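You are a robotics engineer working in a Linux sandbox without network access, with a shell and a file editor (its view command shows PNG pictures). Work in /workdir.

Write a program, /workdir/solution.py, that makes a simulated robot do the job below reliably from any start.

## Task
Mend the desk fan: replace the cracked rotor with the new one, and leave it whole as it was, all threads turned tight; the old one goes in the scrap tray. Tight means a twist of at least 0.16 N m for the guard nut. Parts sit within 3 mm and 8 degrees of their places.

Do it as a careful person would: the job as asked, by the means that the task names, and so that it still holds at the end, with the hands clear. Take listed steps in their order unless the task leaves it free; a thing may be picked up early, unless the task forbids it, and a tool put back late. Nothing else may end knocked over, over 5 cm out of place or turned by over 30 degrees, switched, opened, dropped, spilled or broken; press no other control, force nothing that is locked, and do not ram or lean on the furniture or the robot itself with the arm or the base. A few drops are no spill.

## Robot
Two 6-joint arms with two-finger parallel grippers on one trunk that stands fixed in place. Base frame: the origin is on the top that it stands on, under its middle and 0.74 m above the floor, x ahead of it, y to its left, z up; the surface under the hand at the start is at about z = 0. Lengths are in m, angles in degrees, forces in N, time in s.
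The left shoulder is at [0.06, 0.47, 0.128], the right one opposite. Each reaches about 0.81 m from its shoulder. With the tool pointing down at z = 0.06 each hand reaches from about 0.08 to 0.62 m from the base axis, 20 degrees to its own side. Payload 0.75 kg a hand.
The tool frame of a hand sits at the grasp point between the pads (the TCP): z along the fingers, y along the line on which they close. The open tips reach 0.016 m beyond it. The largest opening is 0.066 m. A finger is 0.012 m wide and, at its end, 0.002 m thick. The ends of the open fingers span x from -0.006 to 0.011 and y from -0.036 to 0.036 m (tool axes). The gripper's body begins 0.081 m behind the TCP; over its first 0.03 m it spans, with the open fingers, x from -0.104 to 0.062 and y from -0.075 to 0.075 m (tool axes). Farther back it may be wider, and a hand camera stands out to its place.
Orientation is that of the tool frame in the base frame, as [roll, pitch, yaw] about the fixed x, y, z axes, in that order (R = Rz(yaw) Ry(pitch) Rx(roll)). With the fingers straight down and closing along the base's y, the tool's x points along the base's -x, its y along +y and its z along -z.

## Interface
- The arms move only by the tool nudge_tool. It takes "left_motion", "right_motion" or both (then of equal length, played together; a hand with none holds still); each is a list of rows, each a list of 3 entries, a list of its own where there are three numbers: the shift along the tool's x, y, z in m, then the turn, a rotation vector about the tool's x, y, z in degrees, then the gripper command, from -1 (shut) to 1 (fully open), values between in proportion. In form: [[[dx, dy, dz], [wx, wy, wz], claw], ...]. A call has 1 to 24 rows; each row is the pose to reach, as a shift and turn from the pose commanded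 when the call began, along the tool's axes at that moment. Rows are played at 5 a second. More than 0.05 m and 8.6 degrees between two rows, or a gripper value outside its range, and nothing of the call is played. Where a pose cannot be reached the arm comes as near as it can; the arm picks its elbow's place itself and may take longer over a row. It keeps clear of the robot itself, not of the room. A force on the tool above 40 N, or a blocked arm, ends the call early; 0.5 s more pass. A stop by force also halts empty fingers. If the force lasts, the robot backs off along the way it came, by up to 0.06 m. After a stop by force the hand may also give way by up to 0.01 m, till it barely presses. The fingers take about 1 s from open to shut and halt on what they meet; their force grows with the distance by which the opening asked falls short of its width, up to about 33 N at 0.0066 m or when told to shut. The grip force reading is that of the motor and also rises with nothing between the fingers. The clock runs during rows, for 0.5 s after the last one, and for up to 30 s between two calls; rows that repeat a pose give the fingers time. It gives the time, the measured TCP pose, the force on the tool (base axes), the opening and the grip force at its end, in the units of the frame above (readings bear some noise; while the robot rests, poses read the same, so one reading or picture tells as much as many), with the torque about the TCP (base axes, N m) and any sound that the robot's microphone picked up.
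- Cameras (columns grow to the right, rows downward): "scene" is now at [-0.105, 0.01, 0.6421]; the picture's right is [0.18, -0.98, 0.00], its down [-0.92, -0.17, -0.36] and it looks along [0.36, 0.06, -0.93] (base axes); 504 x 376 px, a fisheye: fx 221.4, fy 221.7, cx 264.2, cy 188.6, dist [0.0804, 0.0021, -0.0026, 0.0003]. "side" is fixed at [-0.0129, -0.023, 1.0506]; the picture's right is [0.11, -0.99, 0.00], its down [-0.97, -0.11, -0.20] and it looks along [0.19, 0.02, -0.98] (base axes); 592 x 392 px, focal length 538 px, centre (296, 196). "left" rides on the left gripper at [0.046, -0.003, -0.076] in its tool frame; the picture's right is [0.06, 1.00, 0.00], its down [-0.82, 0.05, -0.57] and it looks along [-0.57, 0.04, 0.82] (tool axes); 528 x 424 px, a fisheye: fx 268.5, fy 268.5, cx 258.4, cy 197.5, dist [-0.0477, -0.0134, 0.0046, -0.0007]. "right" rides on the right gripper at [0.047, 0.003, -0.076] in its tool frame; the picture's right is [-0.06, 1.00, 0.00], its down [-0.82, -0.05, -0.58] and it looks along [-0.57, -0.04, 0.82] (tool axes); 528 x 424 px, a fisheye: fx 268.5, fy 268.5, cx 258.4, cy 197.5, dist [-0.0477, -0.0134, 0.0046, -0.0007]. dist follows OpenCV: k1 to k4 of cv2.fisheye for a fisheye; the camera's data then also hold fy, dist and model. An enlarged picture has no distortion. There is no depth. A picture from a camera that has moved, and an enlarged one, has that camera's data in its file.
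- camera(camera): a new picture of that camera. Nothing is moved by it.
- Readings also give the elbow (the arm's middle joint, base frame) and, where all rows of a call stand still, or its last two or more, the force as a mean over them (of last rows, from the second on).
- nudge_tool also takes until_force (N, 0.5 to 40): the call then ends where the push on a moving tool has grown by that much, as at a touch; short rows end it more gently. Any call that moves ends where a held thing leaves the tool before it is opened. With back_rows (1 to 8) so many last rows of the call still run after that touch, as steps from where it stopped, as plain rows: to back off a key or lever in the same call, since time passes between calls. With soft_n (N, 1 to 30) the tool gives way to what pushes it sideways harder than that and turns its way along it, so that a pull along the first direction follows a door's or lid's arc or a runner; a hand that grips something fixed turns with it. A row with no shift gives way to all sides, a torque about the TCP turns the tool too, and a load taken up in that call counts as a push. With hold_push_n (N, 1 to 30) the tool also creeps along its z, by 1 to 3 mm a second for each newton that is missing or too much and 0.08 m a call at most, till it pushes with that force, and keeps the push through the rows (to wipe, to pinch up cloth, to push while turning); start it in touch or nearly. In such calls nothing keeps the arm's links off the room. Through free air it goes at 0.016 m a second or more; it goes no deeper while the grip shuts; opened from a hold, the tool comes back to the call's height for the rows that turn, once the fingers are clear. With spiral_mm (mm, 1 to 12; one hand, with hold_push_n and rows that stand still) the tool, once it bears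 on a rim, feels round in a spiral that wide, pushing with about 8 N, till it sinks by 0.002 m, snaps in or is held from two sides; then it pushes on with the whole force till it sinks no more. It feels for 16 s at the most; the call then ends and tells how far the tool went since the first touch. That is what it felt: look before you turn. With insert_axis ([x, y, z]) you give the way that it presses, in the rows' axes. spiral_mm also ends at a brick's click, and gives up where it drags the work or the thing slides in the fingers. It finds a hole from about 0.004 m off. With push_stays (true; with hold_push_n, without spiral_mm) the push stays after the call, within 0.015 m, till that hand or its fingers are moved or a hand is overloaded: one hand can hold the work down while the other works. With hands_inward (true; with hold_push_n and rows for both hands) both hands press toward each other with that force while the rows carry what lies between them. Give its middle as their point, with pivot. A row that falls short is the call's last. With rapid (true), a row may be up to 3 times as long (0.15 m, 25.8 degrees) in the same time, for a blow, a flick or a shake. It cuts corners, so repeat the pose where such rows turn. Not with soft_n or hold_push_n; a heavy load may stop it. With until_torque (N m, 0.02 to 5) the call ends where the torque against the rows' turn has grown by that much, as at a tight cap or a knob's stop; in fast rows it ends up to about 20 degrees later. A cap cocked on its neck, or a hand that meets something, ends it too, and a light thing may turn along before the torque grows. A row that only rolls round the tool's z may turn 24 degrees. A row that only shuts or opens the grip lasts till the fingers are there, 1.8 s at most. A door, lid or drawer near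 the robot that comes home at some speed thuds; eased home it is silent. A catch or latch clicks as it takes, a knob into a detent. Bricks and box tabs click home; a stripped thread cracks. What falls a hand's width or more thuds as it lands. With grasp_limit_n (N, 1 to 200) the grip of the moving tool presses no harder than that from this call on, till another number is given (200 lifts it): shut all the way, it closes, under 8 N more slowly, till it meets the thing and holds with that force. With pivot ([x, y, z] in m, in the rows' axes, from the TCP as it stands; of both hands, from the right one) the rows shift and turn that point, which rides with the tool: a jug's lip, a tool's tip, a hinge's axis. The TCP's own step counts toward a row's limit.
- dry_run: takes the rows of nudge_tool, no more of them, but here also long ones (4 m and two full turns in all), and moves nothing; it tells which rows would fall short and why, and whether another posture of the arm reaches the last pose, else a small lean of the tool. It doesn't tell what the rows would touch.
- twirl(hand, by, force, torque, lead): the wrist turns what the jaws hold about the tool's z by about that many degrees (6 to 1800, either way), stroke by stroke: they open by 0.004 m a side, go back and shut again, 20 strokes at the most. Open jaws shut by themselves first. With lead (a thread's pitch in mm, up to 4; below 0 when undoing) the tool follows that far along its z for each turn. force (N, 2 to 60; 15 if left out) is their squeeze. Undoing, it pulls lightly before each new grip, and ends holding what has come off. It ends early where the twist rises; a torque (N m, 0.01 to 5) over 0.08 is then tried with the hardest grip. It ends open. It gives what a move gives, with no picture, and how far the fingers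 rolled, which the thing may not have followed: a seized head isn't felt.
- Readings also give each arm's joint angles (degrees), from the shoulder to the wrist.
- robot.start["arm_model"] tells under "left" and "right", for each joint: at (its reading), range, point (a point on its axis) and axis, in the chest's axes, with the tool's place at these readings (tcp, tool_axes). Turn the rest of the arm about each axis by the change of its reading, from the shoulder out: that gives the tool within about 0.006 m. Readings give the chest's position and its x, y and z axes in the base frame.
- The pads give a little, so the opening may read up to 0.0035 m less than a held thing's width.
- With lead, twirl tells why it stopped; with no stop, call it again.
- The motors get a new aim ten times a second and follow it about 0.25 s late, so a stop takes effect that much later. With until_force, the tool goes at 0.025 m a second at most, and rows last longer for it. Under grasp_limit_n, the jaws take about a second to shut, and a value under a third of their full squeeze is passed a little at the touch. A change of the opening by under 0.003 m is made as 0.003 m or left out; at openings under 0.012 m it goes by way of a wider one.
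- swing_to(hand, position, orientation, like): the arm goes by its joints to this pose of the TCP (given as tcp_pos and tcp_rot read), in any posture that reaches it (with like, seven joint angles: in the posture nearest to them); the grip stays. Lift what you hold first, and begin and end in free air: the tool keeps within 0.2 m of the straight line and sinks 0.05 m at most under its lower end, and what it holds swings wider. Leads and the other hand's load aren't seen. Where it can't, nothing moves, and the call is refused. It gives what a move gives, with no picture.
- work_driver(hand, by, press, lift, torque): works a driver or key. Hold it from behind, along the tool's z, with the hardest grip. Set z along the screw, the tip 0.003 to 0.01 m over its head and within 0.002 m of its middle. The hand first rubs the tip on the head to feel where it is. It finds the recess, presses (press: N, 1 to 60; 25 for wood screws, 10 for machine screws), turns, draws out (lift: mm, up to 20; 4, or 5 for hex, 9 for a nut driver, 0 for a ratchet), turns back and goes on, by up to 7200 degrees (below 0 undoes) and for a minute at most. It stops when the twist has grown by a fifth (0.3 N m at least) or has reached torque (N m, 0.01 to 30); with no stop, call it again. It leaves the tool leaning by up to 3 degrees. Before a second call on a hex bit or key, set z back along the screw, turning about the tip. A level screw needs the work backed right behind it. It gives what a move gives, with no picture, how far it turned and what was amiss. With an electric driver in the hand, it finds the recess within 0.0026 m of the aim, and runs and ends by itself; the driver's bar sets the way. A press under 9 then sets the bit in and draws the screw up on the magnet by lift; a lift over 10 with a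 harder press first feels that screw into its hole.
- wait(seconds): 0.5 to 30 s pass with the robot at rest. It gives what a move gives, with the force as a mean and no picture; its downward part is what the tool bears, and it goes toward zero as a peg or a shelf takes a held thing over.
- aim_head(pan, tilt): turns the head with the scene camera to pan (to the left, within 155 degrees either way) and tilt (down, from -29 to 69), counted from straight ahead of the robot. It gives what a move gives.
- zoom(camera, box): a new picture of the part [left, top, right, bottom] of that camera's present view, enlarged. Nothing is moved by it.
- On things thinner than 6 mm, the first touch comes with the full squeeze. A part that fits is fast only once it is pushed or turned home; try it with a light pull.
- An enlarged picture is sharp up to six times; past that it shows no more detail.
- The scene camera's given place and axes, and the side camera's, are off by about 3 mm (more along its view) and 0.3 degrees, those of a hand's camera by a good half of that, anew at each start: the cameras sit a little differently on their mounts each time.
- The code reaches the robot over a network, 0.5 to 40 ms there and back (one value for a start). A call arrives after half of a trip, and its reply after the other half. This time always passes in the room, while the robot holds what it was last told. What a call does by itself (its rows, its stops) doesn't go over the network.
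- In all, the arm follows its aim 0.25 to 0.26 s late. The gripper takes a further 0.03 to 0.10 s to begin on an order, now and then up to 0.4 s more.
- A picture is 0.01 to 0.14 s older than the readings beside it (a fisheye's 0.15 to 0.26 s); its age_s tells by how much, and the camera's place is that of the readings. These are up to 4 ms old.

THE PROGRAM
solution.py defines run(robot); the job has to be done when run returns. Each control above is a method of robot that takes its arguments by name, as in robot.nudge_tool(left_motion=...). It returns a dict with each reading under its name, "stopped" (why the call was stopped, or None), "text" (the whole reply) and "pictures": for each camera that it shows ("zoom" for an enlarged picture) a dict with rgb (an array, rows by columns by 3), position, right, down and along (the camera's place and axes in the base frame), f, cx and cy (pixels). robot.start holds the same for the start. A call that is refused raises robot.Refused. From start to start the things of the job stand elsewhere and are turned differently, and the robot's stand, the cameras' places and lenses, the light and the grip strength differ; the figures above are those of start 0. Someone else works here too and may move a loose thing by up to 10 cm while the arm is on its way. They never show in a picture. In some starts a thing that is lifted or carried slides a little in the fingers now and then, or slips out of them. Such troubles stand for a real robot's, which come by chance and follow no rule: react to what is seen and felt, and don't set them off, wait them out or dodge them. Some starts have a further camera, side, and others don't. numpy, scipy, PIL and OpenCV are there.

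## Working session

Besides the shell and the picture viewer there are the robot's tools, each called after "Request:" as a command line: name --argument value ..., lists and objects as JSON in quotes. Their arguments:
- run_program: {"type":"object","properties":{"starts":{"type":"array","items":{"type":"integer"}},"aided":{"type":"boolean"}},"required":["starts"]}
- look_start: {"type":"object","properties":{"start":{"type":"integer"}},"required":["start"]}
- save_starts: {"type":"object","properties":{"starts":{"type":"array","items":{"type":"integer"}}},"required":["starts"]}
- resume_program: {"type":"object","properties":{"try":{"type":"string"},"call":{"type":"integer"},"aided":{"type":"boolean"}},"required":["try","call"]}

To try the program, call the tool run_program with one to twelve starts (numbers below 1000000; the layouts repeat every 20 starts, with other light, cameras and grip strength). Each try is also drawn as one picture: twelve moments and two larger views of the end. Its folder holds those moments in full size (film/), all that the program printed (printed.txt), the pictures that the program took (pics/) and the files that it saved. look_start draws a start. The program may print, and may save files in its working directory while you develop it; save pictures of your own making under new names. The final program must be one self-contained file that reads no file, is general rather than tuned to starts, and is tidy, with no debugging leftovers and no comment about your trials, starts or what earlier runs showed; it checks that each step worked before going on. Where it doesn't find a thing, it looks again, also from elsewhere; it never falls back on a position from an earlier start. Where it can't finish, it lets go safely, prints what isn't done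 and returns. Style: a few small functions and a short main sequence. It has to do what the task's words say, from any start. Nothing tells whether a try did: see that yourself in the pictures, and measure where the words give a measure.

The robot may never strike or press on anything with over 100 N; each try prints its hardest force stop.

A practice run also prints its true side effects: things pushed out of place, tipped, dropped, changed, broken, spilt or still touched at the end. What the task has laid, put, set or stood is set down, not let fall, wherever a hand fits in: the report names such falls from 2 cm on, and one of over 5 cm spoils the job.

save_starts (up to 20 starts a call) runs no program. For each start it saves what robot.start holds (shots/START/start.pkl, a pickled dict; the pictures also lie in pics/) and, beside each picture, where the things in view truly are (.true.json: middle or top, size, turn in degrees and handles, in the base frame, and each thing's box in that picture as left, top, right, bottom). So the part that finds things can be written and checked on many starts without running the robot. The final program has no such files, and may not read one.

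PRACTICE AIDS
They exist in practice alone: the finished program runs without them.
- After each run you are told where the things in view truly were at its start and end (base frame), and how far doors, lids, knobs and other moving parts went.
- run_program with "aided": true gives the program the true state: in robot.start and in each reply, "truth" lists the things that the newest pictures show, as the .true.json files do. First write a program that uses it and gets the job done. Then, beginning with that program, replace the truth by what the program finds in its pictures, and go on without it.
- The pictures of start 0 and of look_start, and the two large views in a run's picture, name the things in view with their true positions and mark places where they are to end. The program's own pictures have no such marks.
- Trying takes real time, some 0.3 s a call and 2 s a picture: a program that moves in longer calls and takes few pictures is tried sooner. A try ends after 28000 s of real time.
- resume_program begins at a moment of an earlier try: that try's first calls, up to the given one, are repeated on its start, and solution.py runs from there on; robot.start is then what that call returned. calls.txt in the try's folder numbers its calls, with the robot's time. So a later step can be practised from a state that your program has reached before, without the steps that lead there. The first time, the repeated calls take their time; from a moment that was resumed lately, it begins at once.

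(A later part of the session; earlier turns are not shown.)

```bash
cd /workdir && cat src/2_vision.py
```

```text
# ---------------------------------------------------------------- Pictures

GREY, YELLOW, BLUE, PALE, BRIGHT, RED, DARK = range(7)


def tones(r, g, b):
    """A map for each of these colours, one below the other, that drops by about 1 where that colour ends."""
    grey = 0.6 * np.min([r, g, b], 0) - np.max([r, g, b], 0)
    return np.vstack([grey / 45, (np.minimum(r, g) - b) / 72, (b - g) / 35, (r + g) / 100, (r + g + b) / 150, (r - g) / 40, -g / 70])


def is_mat(r, g, b):
    return (g > 1.2 * r) & (g > 40) & (b < 1.13 * g) & (b > 0.75 * g)


def is_paper(r, g, b):
    return (r > 130) & (g < 1.2 * r) & (b > 0.8 * r)


class View:
    """A picture with its camera, white-balanced on the mat; hand is the one that carries the camera."""

    def __init__(self, picture, hand=None, gain=None):
        self.eye = np.array(picture['position'])
        self.axes = np.array([picture['right'], picture['down'], picture['along']])
        self.focal = np.array([picture['f'], picture.get('fy', picture['f'])])
        self.centre = np.array([picture['cx'], picture['cy']])
        self.fisheye = picture['dist'] if picture.get('model') == 'fisheye' else None
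        self.hand = hand
        if hand:
            self.tool, self.opening, self.eye = hand.at, hand.opening, apply(hand.at, hand.eye)
            self.axes = self.axes @ (hand.as_read(hand.at) @ inv(hand.at))[:3, :3]
        rgb = picture['rgb'].astype(np.float32)
        if gain is None:
            mat = rgb[is_mat(*rgb.transpose(2, 0, 1))]
            gain = [105, 165, 160] / np.median(mat, 0) if len(mat) > 500 else np.ones(3)
        self.gain = gain
        self.rgb = (rgb * gain).astype(np.float32)
        self.tones = tones(*cv2.split(self.rgb))
        self.size = np.array(rgb.shape[1::-1])

    def bent(self, angle):
        return angle * np.polyval([*self.fisheye[::-1], 1], angle**2)

    def pixels(self, points):
        q = (np.asarray(points) - self.eye) @ self.axes.T
        if self.fisheye is None:
            return self.centre + self.focal * q[..., :2] / np.maximum(q[..., 2:], 1e-6)
        r = norm(q[..., :2], axis=-1, keepdims=True) + 1e-12
        return self.centre + self.focal * q[..., :2] / r * self.bent(np.arctan2(r, q[..., 2:]))

    def sample(self, pixels, colours):
        """The tones of these colours at these pixels."""
        u, v = cv2.split(np.clip(pixels, 0, self.size - 1).astype(np.float32))
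        return cv2.remap(self.tones, u, v + np.float32(self.size[1] * colours), cv2.INTER_LINEAR)

    def shows(self, points):
        """Which points are in the picture and not behind the fingers."""
        uv = self.pixels(points)
        inside = np.all((uv > 4) & (uv < self.size - 5), -1)
        if not self.hand:
            return inside
        if self.fisheye is not None:
            inside &= norm(uv - self.centre, axis=-1) < 0.93 * self.focal[0]
        eye = apply(inv(self.tool), self.eye)
        ray = apply(inv(self.tool), points) - eye
        slope = ray / np.maximum(-ray[..., :1], 1e-6)
        front, back = eye + slope * (eye[0] - 0.006), eye + slope * (eye[0] + 0.009)
        outside = np.maximum(np.abs(front[..., 1]) - self.opening / 2, 0)
        finger = (np.abs(back[..., 1]) > self.opening / 2 - 0.002) & (front[..., 2] < np.maximum(0.025 - 0.8 * outside, -0.005))
        return inside & ~finger & (front[..., 2] > -0.062)


CELL = 0.003
TABLE = np.stack(np.meshgrid(np.arange(-0.21, 0.68, CELL), np.arange(-0.68, 0.68, CELL), [0.0], indexing='ij'), -1)[:, :, 0]


def distances(point):
    return norm(TABLE[..., :2] - point[:2], axis=-1)


def plan_view(view, colour, level):
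    """Where that colour is seen on a level plane, as a mask over TABLE."""
    points = TABLE + UP * level
    plan = cv2.remap(view.rgb, view.pixels(points).astype(np.float32), None, cv2.INTER_LINEAR)
    return (colour(*cv2.split(plan)) & view.shows(points)).astype(np.uint8)


def patches(view, part, floor):
    """Poses for the part on a floor at that height: at the clearest patches that have its colour and about its size,
    and are not printed."""
    def share(colour, blur):
        mask = plan_view(view, colour, floor + part.level).astype(np.float32)
        return cv2.GaussianBlur(mask, (0, 0), blur * part.size / CELL)
    score = share(part.colour, 0.33) - share(part.colour, 0.67)
    peaks = score == cv2.dilate(score, np.ones((int(part.size / CELL) | 1,) * 2))
    peaks &= (score > 0.07) & (share(is_paper, 1) < 0.42)
    return [pose(point + UP * (floor + part.rest)) @ spin(-90) for point in TABLE[peaks][np.argsort(-score[peaks])[:6]]]


# ---------------------------------------------------------------- Outlines of the parts
# An outline is a table of edge points: position, tangent, outward direction and the colour inside.

STUD, PITCH, THREAD = 0.09, 0.001, 2180  # the studs: m from the middle, m a turn, and degrees from tight to free


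def edge_table(points, tangents, outward, colour):
    return np.hstack([points, *(np.zeros((len(points), 1)) + c for c in (tangents, outward, colour))])


def circle(radius, z, colour, count, side=1):
    a = (np.arange(count) + 0.5) * 2 * np.pi / count
    outward = np.stack([np.cos(a), np.sin(a), 0 * a], 1)
    return edge_table(outward * radius + UP * z, np.cross(UP, outward), side * outward, colour)


def line(a, b, outward, colour, count):
    a, along = np.array(a), np.subtract(b, a)
    return edge_table(a + np.outer((np.arange(count) + 0.5) / count, along), along / norm(along), outward, colour)


def facing(edges, eye):
    return np.sum(edges[:, 6:9] * (eye - edges[:, :3]), 1) > 0


def slab(edges, thickness, eye, bevel=0.0):
    """The silhouette of a plate with these top edges: of a side that faces the eye, the lower edge shows."""
    edges = edges.copy()
    edges[:, 2] -= np.where(facing(edges, eye), thickness - bevel, bevel)
    side = np.cross(edges[:, 3:6], eye - edges[:, :3])
    side *= np.sign(np.sum(side * edges[:, 6:9], 1, keepdims=True)) / norm(side, axis=1, keepdims=True)
    edges[:, :3] += bevel * (side - edges[:, 6:9])
    return edges


def lugs(z, colour):
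    ends = [line((0.1022 * s, -0.01, z), (0.1022 * s, 0.01, z), (s, 0, 0), colour, 7) for s in (-1, 1)]
    sides = [line((0.081 * s, 0.0119 * t, z), (0.1 * s, 0.0119 * t, z), (0, t, 0), colour, 7) for s in (-1, 1) for t in (-1, 1)]
    return np.vstack(ends + sides)


def drum(eye, radius, bottom, top):
    """The silhouette of a yellow cylinder round the z axis, from any side."""
    rims, ends = np.vstack([circle(radius, z, YELLOW, int(3700 * radius)) for z in (bottom, top)]), np.repeat([-1, 1], int(3700 * radius))
    shown = facing(rims, eye) != (ends * (eye[2] - rims[:, 2]) > 0)
    rims[:, 8] = ends
    across, count = radius * np.cross(UP, eye) / norm(eye[:2]), int(800 * (top - bottom) * (norm(eye[:2]) / norm(eye))**4)
    return np.vstack([rims[shown], *(line(side + UP * bottom, side + UP * top, side / radius, YELLOW, count) for side in (across, -across))])


def beside(edges, eye, radius, bottom, top):
    """The edge points that are seen neither before nor behind that cylinder."""
    rays = edges[:, :3] + np.linspace(-0.02, 0.02, 41)[:, None, None] * (edges[:, :3] - eye) / norm(eye)
    return edges[~np.any((norm(rays[..., :2], axis=-1) < radius + 0.0005) & (rays[..., 2] > bottom) & (rays[..., 2] < top), 0)]


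def nut_edges(eye):
    disc, skirt = (0.01315, 0.005, 0.015), (0.0078, 0.0, 0.005)
    mouth = (0.0031, 0.0153) if eye[2] > 0 else (0.0034, 0.0015)
    bore = circle(*mouth, YELLOW, 16 * (abs(eye[2]) > 0.4 * norm(eye)), -1)
    return np.vstack([beside(drum(eye, *disc), eye, *skirt), beside(drum(eye, *skirt), eye, *disc), bore])


def stud_edges(eye):
    foot, top = (circle(0.003, z, BRIGHT, 32) for z in (0, 0.007))
    return np.vstack([foot[facing(foot, eye)], top[~facing(top, eye)]])


def guard_edges(eye):
    rim = circle(0.075, 0, GREY, 120)
    return slab(np.vstack([rim[np.abs(rim[:, 1]) > 0.016], circle(0.0704, 0, GREY, 100, -1), lugs(0, GREY)]), 0.004, eye)


def housing_edges(eye):
    rim, inner = circle(0.0753, -0.004, BLUE, 120), circle(0.0716, -0.004, BRIGHT, 200, -1)
    rim[facing(rim, eye), 9:] = BRIGHT
    return np.vstack([rim[np.abs(rim[:, 1]) > 0.016], inner[facing(inner, eye)], slab(lugs(-0.004, BLUE), 0.008, eye, 0.0015)])


def blade_edges():
    """The three blades' borders, from knots of radius (mm), angle and height (mm)."""
    knots = np.array([(20, -27.6, 0.6), (34, -28.7, 0.6), (48, -27, 0.7), (61.5, -21.4, 0.9), (64.4, 12, 6),
                      (64.3, 43, 10.1), (57.3, 73.3, 13.8), (45, 62.5, 13.3), (33, 54.4, 13.3), (20, 48.2, 13)])
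    borders = []
    for first, t in ((0, np.linspace(0.2, 0.85, 9)), (3, np.linspace(0.15, 0.97, 22)), (6, np.linspace(0.05, 0.75, 9))):
        curve = np.polyfit(np.linspace(0, 1, 4), knots[first:first + 4], 3)[::-1]
        r, a, z = np.polynomial.polynomial.polyval([t, t + 0.001], curve)
        for b in np.radians([a, a + 120, a + 240]):
            p, q = np.stack([r * np.cos(b), r * np.sin(b), z], -1) / 1000
            along = (q - p) / norm(q - p, axis=1, keepdims=True)
            borders.append(edge_table(p, along, np.cross(along, UP), PALE))
    return np.vstack(borders)


def tray_edges(eye):
    sides = [(turn(UP * a)[:, 0], turn(UP * a)[:, 1]) for a in (0, 90, 180, 270)]
    rim = [line(0.088 * n - 0.07 * t + 0.03 * UP, 0.088 * n + 0.07 * t + 0.03 * UP, n, RED, 20) for n, t in sides]
    return slab(np.vstack(rim), 0.03, eye)


def hidden(edges, eye, disc, radius):
    """Which edge points lie behind a disc with that pose."""
    a, b = apply(inv(disc), eye), apply(inv(disc), edges[:, :3])
    return (norm(a + (b - a) * a[2] / (a[2] - b[:, 2:]), axis=1) < radius) & (b[:, 2] < 0)


def rotor_edges(eye):
    return BLADES[~hidden(BLADES, eye, pose(UP * 0.028), 0.019)]


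BLADES = blade_edges()
FINGERS = np.vstack([line(np.multiply(a, (1, s, 1)), np.multiply(b, (1, s, 1)), np.multiply(outward, (1, s, 1)), DARK, count)
                     for s in (-1, 1) for a, b, outward, count in (
                         ((-0.0013, 0.033, 0.0135), (-0.0111, 0.033, -0.043), (0, -1, 0), 14),
                         ((0.0, 0.033, 0.0163), (0.007, 0.033, 0.0163), (0, -1, 0), 5),
                         ((0.0096, 0.0352, 0.014), (0.017, 0.043, -0.016), (1, 0, 0), 12))])

# A part shows in a plan view as a patch of some colour, level and size, whose middle is within slack of its own.
# period is that of its symmetry (0 if round), rest the height of its origin when it stands on the mat, grip the
# height of the TCP over that origin, and width what the fingers read on it.
Part = namedtuple('Part', 'name edges colour level size slack period rest grip width', defaults=(0.0, 0.0, 0.0))
NUT = Part('nut', nut_edges, lambda r, g, b: (r > b + 55) & (g > b + 40) & (b < 0.6 * r),
           0.012, 0.026, 0.012, 0, 0.0, 0.0225, 0.0246)
GUARD = Part('guard', guard_edges, lambda r, g, b: (g < 140) & (g < r + 42) & (r < g + 15) & (b < g + 15),
             0.006, 0.15, 0.02, 180, 0.004, 0.020, 0.0344)
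NEW_ROTOR = Part('new rotor', rotor_edges, lambda r, g, b: (r > 165) & (np.abs(r - b) < 35),
                 0.01, 0.125, 0.02, 120, 0.0, 0.0335, 0.0324)
OLD_ROTOR = NEW_ROTOR._replace(name='cracked rotor', colour=lambda r, g, b: (r > b + 30) & (g > b + 15) & (b > 0.5 * r))
HOUSING = Part('fan', housing_edges, lambda r, g, b: (b > g + 15) | (g < r + 42) & (r < g + 35) & (b < 160),
               0.08, 0.17, 0.035, 180, 0.099)
COVERED_FAN = HOUSING._replace(edges=guard_edges)
BARE_STUD = Part('stud', stud_edges, None, 0.006, 0.006, 0.002, 0)
TRAY = Part('scrap tray', tray_edges, lambda r, g, b: r > g + 50, 0.02, 0.2, 0.025, 90)


def behind(part, disc, radius):
    """The part without the edges that a disc hides; disc is its pose in the part's frame."""
    def edges(eye):
        table = part.edges(eye)
        return table[~hidden(table, eye, disc, radius)]
    return part._replace(edges=edges)


def placed(part, T):
    """The part with its outline moved to T."""
    def edges(eye):
        table = part.edges(apply(inv(T), eye))
        return np.hstack([apply(T, table[:, :3]), table[:, 3:6] @ T[:3, :3].T, table[:, 6:9] @ T[:3, :3].T, table[:, 9:]])
    return part._replace(edges=edges)


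def about(part, x):
    """The part with its origin moved to the stud at x."""
    return placed(part, pose((-x, 0, 0)))


def with_nut(part, x, height):
    """The part with a nut on the stud at x, at that height over its seat."""
    rest, nut = behind(part, pose((x, 0, height + 0.01)), 0.017), placed(NUT, pose((x, 0, height)))
    return part._replace(edges=lambda eye: np.vstack([rest.edges(eye), nut.edges(eye)]))


def tipped(degrees):
    return pose(rotation=turn([degrees, 0, 0])) @ pose(-UP * 0.01)


# A nut lies upright, on its edge or on its head, each a quarter turn on from the last.
NUT_LIES = [NUT, placed(NUT, tipped(90))._replace(period=360, rest=0.013, grip=0.012),
            placed(NUT, tipped(180))._replace(rest=0.005, grip=0.015)]


# ---------------------------------------------------------------- Fitting outlines to a picture

FAIR, GOOD = 0.42, 0.55  # the share of an outline that has to fit: where the part is expected, and where it is sought
BROAD = 0.1  # the size from which an outline shows a part's tilt


def seen_edges(view, T, outline):
    """The visible edge points, with their pixels and their outward normals in the picture."""
    edges = outline(apply(inv(T), view.eye))
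    edges = edges[view.shows(apply(T, edges[:, :3]))]
    uv, along, out = (view.pixels(apply(T, edges[:, :3] + 1e-4 * d)) for d in (0, edges[:, 3:6], edges[:, 6:9]))
    normals = (along - uv)[:, ::-1] * [1, -1] / (norm(along - uv, axis=1, keepdims=True) + 1e-12)
    return edges, uv, normals * np.sign(np.sum(normals * (out - uv), 1, keepdims=True))


def nearest_steps(view, uv, normals, colours, reach):
    """How far along each normal the expected colour step lies (px), and how strong it is."""
    steps = np.arange(-reach - 1.5, reach + 1.6, 0.5)
    across, along = uv[:, None] + normals[:, None] * steps[:, None], (normals[:, ::-1] * [1, -1])[:, None]
    profile = sum(view.sample(across + s * along, colours) for s in (-1, 0, 1)) / 3
    drop, steps = profile[:, :-4] - profile[:, 4:], steps[2:-2]
    peak = (drop[:, 1:-1] >= drop[:, :-2]) & (drop[:, 1:-1] > drop[:, 2:])
    best = 1 + np.argmax(np.minimum(drop[:, 1:-1], 1.5) * peak * (1 - 0.4 * (steps[1:-1] / reach)**2), 1)
    rows = np.arange(len(uv))
    a, b, c = (drop[rows, best + i] for i in (-1, 0, 1))
    return steps[best] + 0.25 * (a - c) / np.minimum(a - 2 * b + c, -1e-6), b * peak[rows, best - 1]


def refine(view, T, outline, spread, prior, reaches=(8, 6, 4, 3, 2, 2)):
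    """The pose near T whose outline fits best, held to prior within spread, and which of its edge points fit."""
    trust = 1 / np.asarray(spread)**2
    for reach in reaches:
        edges, uv, normals = seen_edges(view, T, outline)
        if len(edges) < 12:
            return T, np.zeros(1)
        shift, strength = nearest_steps(view, uv, normals, edges[:, 9:], reach)
        J = np.stack([np.sum((view.pixels(apply(moved(T, step), edges[:, :3])) - uv) * normals, 1) / step.sum()
                      for step in np.diag([1e-4] * 3 + [0.05] * 3)], 1)
        x = np.zeros(6)
        for scale in np.geomspace(reach, max(0.5, reach / 4), 6):
            weight = np.clip(2 * strength - 0.3, 0, 1) / (1 + ((shift - J @ x) / scale)**2)**2
            x = np.linalg.solve(J.T * weight @ J + np.diag(trust), J.T * weight @ shift - trust * offset(T, prior))
        T = moved(T, x)
    DEBUG.update(uv=uv, n=normals, shift=shift, miss=shift - J @ x, strength=strength, edges=edges, sd=np.sqrt(np.diag(inv(J.T * weight @ J + np.diag(trust)))))  #DEV
    return T, (np.abs(shift - J @ x) < 1) & (strength > 0.25)


def best_shift(view, T, outline, span):
    """The level shift of T, up to span, that lays its outline best on the picture: (score, pose)."""
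    edges, _, normals = seen_edges(view, T, outline)
    if len(edges) < 12:
        return -1.0, T
    every = 1 + len(edges) // 120
    edges, normals = edges[::every], normals[::every]
    steps = np.linspace(-span, span, 1 + 2 * int(np.ceil(span * view.focal[0] / (3 * norm(T[:3, 3] - view.eye)))))
    shifts = np.stack(np.meshgrid(steps, steps, [0.0]), -1).reshape(-1, 3)
    uv = view.pixels(apply(T, edges[:, :3]) + shifts[:, None])
    contrast = view.sample(uv - 2 * normals, edges[:, 9]) - view.sample(uv + 2 * normals, edges[:, 9])
    scores = np.clip(contrast, -0.5, 1).sum(1) * every
    return scores.max(), pose(shifts[scores.argmax()]) @ T


def fit(view, part, guess, span, yaw_span=0, rise=0.006, tilt=3.0):
    """The part's pose within about span, yaw_span, rise and tilt of guess, and the quality of the fit (0 to 1)."""
    yaws = np.linspace(-yaw_span, yaw_span, 1 + 2 * min(yaw_span // 3, 15)) if part.period else [0]
    spread = [span, span, rise] + [tilt if part.size > BROAD else 0.1] * 2 + [4 if part.period else 0.1]
    fits = [refine(view, guess, part.edges, spread, guess, (4, 3, 2, 2))]
    for z in np.linspace(-rise, rise, 3 if rise < 0.008 else 7):
        starts = sorted((best_shift(view, above(guess, z) @ spin(yaw), part.edges, span) for yaw in yaws), key=lambda s: -s[0])
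        fits += [refine(view, T, part.edges, spread, pose(guess[:3, 3], T[:3, :3])) for _, T in starts[:2]]
    log_fit(view, part, guess, fits, spread)  #DEV
    T, fitting = max(fits, key=lambda found: found[1].sum() - ((found[0] - guess)[2, 3] / rise)**2)
    return T, fitting.mean()
```

```bash
cd /workdir && cat src/4_bench.py; ls dev; cat dev/tp.py dev/sum.py dev/mk.py; ls runs | tail -12; ls runs/061_start64
```

```text
# ---------------------------------------------------------------- The bench as a whole

NUT_ROOM, LEANING_ROOM, GUARD_ROOM = 0.06, 0.095, 0.125
LEVEL, TILTS = [np.zeros(3)], [turn(UP * way) @ [18, 0, 0] for way in range(0, 360, 60)]


class Bench:
    """The two hands, where the things were last seen, and how far the work has got."""

    def __init__(self, robot):
        self.robot = robot
        self.hands = self.left, self.right = Hand(robot, 'left'), Hand(robot, 'right')
        self.left.other, self.right.other = self.right, self.left
        self.fan = self.home = None
        self.on_fan = {'cracked rotor', -STUD, STUD}
        self.undone = {-STUD: 0, STUD: 0}

    def height(self, x):
        """How far the nut on the stud at x stands over its seat."""
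        return PITCH * np.clip(self.undone[x], 0, THREAD) / 360

    def outline(self, part=COVERED_FAN, studs=(-STUD, STUD)):
        """The fan with the nuts that are on these studs."""
        for x in self.on_fan.intersection(studs):
            part = with_nut(part, x, self.height(x))
        return part

    def hand_at(self, x):
        return self.right if x > 0 else self.left

    def nearer_hand(self, T):
        return min(self.hands, key=lambda hand: hand.reach(T))

    def park(self):
        for hand in self.hands:
            hand.park()

    def sync(self):
        for hand in self.hands:
            hand.sync()

    def scene(self, pan=0, tilt=62):
        self.robot.aim_head(pan=pan, tilt=tilt)
        return View(self.robot.camera(camera='scene')['pictures']['scene'])

    def views(self):
        """Ever more pictures of the bench: from the head, then from the free hands."""
        self.park()
        for pan in (0, -35, 35):
            yield self.scene(pan)
        for hand in self.hands:
            if not hand.load:
                for heading, reach in ((30, 0.33), (60, 0.4), (85, 0.34)):
                    hand.lookout(heading, reach, 10)
                    yield hand.look()
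                hand.park()

    def enlarged(self, view, T, radius):
        half = int(np.clip(view.focal[0] * radius / norm(T[:3, 3] - view.eye), 44, 150))
        u, v = np.clip(view.pixels(T[:3, 3]), half, view.size - half).astype(int).tolist()
        reply = self.robot.zoom(camera=view.hand.side if view.hand else 'scene', box=[u - half, v - half, u + half, v + half])
        return View(reply['pictures']['zoom'], view.hand, view.gain)

    def match(self, view, shapes, place, tilts):
        """Which of these shapes of a part fits best near that place, at one of these tilts: (quality, shape, pose)."""
        close, found = self.enlarged(view, place, 0.11 + shapes[0].slack), []
        for shape, tilt in product(shapes, tilts):
            guess = pose((*place[:2, 3], max(place[2, 3], shape.rest)), turn(tilt)) @ spin(bearing(place[:, 0]))
            T, quality = fit(close, shape, guess, shape.slack, shape.period // 2, *((0.0075, 12) if tilt.any() else (0.004, 1)))
            found.append((quality, shape, T if tilt.any() else pose((*T[:2, 3], guess[2, 3])) @ spin(bearing(T[:, 0]))))
        return max(found, key=lambda match: match[0])

    def places(self, view, part, hand):
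        """Where the part's colour shows: on top of the fan, and on the mat, nearest to that hand first."""
        on_top = [T for T in patches(view, part, HOUSING.rest) if apart(T, self.fan) < 0.11] if part.grip else []
        return on_top + sorted(patches(view, part, 0), key=lambda T: hand.reach(T) if hand else 0)

    def screwed_on(self, T):
        """Whether the nut at T is one of those on the studs."""
        return any(apart(T, self.fan @ pose((x, 0, 0))) < 0.02 for x in self.on_fan.intersection((-STUD, STUD)))

    def search(self, shapes, likely=(), hand=None):
        """Which of these shapes of a part is seen on the bench, and its pose. It is sought at the likely places and
        wherever its colour shows; a broad part that is loose may lie tilted."""
        part = shapes[0]
        rim = circle(part.size / 2, 0, DARK, 20)[:, :3]
        for view in self.views():
            places = [T for T in [*likely, *self.places(view, part, hand)] if view.shows(apply(T, rim)).mean() >= 0.9]
            for tilts, place in product([LEVEL, TILTS] if part.grip and part.size > BROAD else [LEVEL], places):
                quality, shape, T = self.match(view, shapes, place, tilts)
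                if quality > GOOD and not (part is NUT and self.screwed_on(T)):
                    self.park()
                    return shape, T
        raise Trouble(f'the {part.name} is not to be seen')

    def find(self, part, *likely):
        return self.search([part], likely)[1]

    def find_fan(self):
        """Finds the fan, with or without its guard."""
        self.sync()
        fan = self.search([self.outline(COVERED_FAN), self.outline(HOUSING)], [] if self.fan is None else [self.fan])[1]
        along = [0, -1, 0, 0] if self.fan is None else self.fan[:, 0]
        self.fan = fan if fan[:, 0] @ along > 0 else fan @ spin(180)
        self.home = self.fan if self.home is None else self.home

    def free_spot(self, hand, radius, helper=None):
        """A pose on the mat with that much room round it, handy for the hand, within the helper's reach and well clear
        of tall things. A spot for a nut leaves room for the guard."""
        mat = cv2.morphologyEx(plan_view(self.scene(), is_mat, 0), cv2.MORPH_CLOSE, np.ones((3, 3)))
        to_things, to_back = (cv2.distanceTransform(np.ascontiguousarray(m), cv2.DIST_L2, 5) * CELL
                              for m in (mat, np.maximum.accumulate(mat[::-1])[::-1]))
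        to_fan, to_pole = distances(self.fan[:, 3]), distances(np.zeros(2))
        back = (to_back == 0) & (to_fan > 0.2) & (np.abs(TABLE[..., 1]) < 0.33)
        self.left.free_ahead = self.right.free_ahead = TABLE[back, 0].min(initial=0.6)
        log('  free ahead %.3f' % hand.free_ahead)  #DEV
        for hand, radius in [(self.nearer_hand(self.fan), GUARD_ROOM)] * (radius == NUT_ROOM) + [(hand, radius)]:
            reach, far = distances(hand.shoulder), distances((helper or hand).shoulder)
            margin = np.min([to_things - radius, to_back - 0.15, to_fan - 0.215, to_pole - 0.18, TABLE[..., 0],
                             reach - 0.28, 0.5 - reach, 0.6 - far], 0)
            best = np.unravel_index(np.argmax(np.minimum(margin, 0.01) - 0.02 * (to_pole + to_fan)), margin.shape)
            to_things = np.minimum(to_things, distances(TABLE[best]) - radius + 0.02)
            log('  spot', f1(TABLE[best] * 1000), 'margin %.3f' % margin[best])  #DEV
        if margin[best] < -0.025:
            raise Trouble('there is no room on the mat')
        return pose(TABLE[best])
arm.py
b.sh
base.py
both.py
cmp.py
col.py
draw.py
e1.py
e2.py
e3.py
e_axis.py
e_bore.py
e_bore2.py
e_drift.py
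e_err.py
e_flip.py
e_flip2.py
e_flow.py
e_hang.py
e_land.py
e_leaf.py
e_lean.py
e_lim.py
e_lim2.py
e_miss.py
e_mount.py
e_oor.py
e_pairs.py
e_patch.py
e_rim.py
e_rim2.py
e_spot.py
e_stroke.py
e_stud.py
e_stud2.py
e_studpic.py
e_tilt.py
ed.py
hooks.py
last.sh
lay.py
lg.sh
mk.py
mkset.py
models.py
mont.py
off.py
paths.py
pics.sh
replay.py
sum.py
t1.py
t2.py
t3.py
t4.py
t5.py
t6.py
tp.py
util.py
v1.py
vis.py
vis0.py
x_creep.py
x_drop.py
x_roll.py
"""tp.py RUN side a b: readings of calls a..b"""
import sys, pickle, numpy as np
run, side, a, b = sys.argv[1], sys.argv[2], int(sys.argv[3]), int(sys.argv[4])
f = open(f'/workdir/runs/{run}/tape.pkl', 'rb'); pickle.load(f)
while True:
    try: n, name, kw, r = pickle.load(f)
    except EOFError: break
    if n > b: break
    if n < a: continue
    rows = kw.get(side + '_motion')
    if r['pictures']: print(n, name, kw, [p.get('age_s') for p in r['pictures'].values()]); continue
    print(n, name, len(rows) if rows else '-', rows and (np.round(np.array(rows[-1][0]) * 1000, 1).tolist(), np.round(rows[-1][1], 1).tolist(), round(rows[-1][2], 2)), *(r.get(side + '_' + k) for k in ('tcp_pos', 'tcp_rot', 'force', 'wrist_torque', 'opening', 'finger_force')), 'j7', r.get(side + '_joint angles', [0])[-1], (r['stopped'] or '')[:60])
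"""sum.py RUNPREFIX: key numbers of each try"""
import sys, glob, re
for d in sorted(glob.glob(f'/workdir/runs/{sys.argv[1]}*'), key=lambda d: (d.split('_')[0], int(d.split('start')[1]))):
    L = open(d + '/log.txt').read().split('\n'); out = []; low = []; tw = []
    for i, l in enumerate(L):
        if 'heard: pop' in l: out.append('pop@' + L[i + 1].split()[3])
        if 'heard: snap' in l: out.append('snap@' + L[i + 1].split()[3])
        elif 'heard' in l and 'pop' not in l: out.append('HEARD ' + l.split()[0] + l.split('heard')[1][:40])
        if 'tighten' in l: tw.append(l.split('twist ')[1].split()[0].replace('0.', '.'))
        if '  undone' in l: out.append('undone %.0f [%s]' % (float(l.split()[-1]), ' '.join(tw))); tw = []
        if 'TROUBLE' in l or 'XX' in l or '  lie ' in l: out.append('\n    ' + l.strip()[:150] + '\n   ')
        if 'passed its limit' in l: out.append('FORCE@' + l.split()[0])
        m = re.search(r'fit (.*) (\w) q ([\d.]+) n (\d+)', l)
        if m and float(m[3]) < .65: low.append(f'{l.split()[0]}:{m[1][-5:]}{m[2]}{m[3][1:]}')
    print(d.split('/')[-1], ' '.join(out)); 
    if len(sys.argv) > 2: print('    low', ' '.join(low))
"""mk.py [final | RUN STEP] [stop=N]: builds solution.py"""
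import sys, glob, re, pickle
args = [a for a in sys.argv[1:] if '=' not in a]; opts = [a for a in sys.argv[1:] if '=' in a]
text = '\n\n'.join(open(f).read() for f in sorted(glob.glob('/workdir/src/*.py')))
if args == ['final']:
    text = ''.join(l for l in text.splitlines(True) if not l.rstrip().endswith('#DEV'))
else:
    text += '\n\n' + open('/workdir/dev/hooks.py').read()
    if args:
        run = glob.glob(f'/workdir/runs/{args[0]}')[0].split('/')[-1]
        text += f'RESUME = {run!r}, {args[1]}\n'
        print('resume', run, 'call', pickle.load(open(f'/workdir/runs/{run}/state{args[1]}.pkl', 'rb'))[0])
    for o in opts: text += (open('/workdir/dev/' + o[2:]).read() if o.startswith('X=') else o) + '\n'
compile(text, 'solution.py', 'exec')
open('/workdir/solution.py', 'w').write(text)
060_start81
060_start87
060_start97
060_start98
061_start37
061_start56
061_start64
061_start79
061_start80
061_start82
061_start87
061_start97
calls.txt
film
film.png
fits
log.txt
pics
printed.txt
solution.py
state0.pkl
tape.pkl
```

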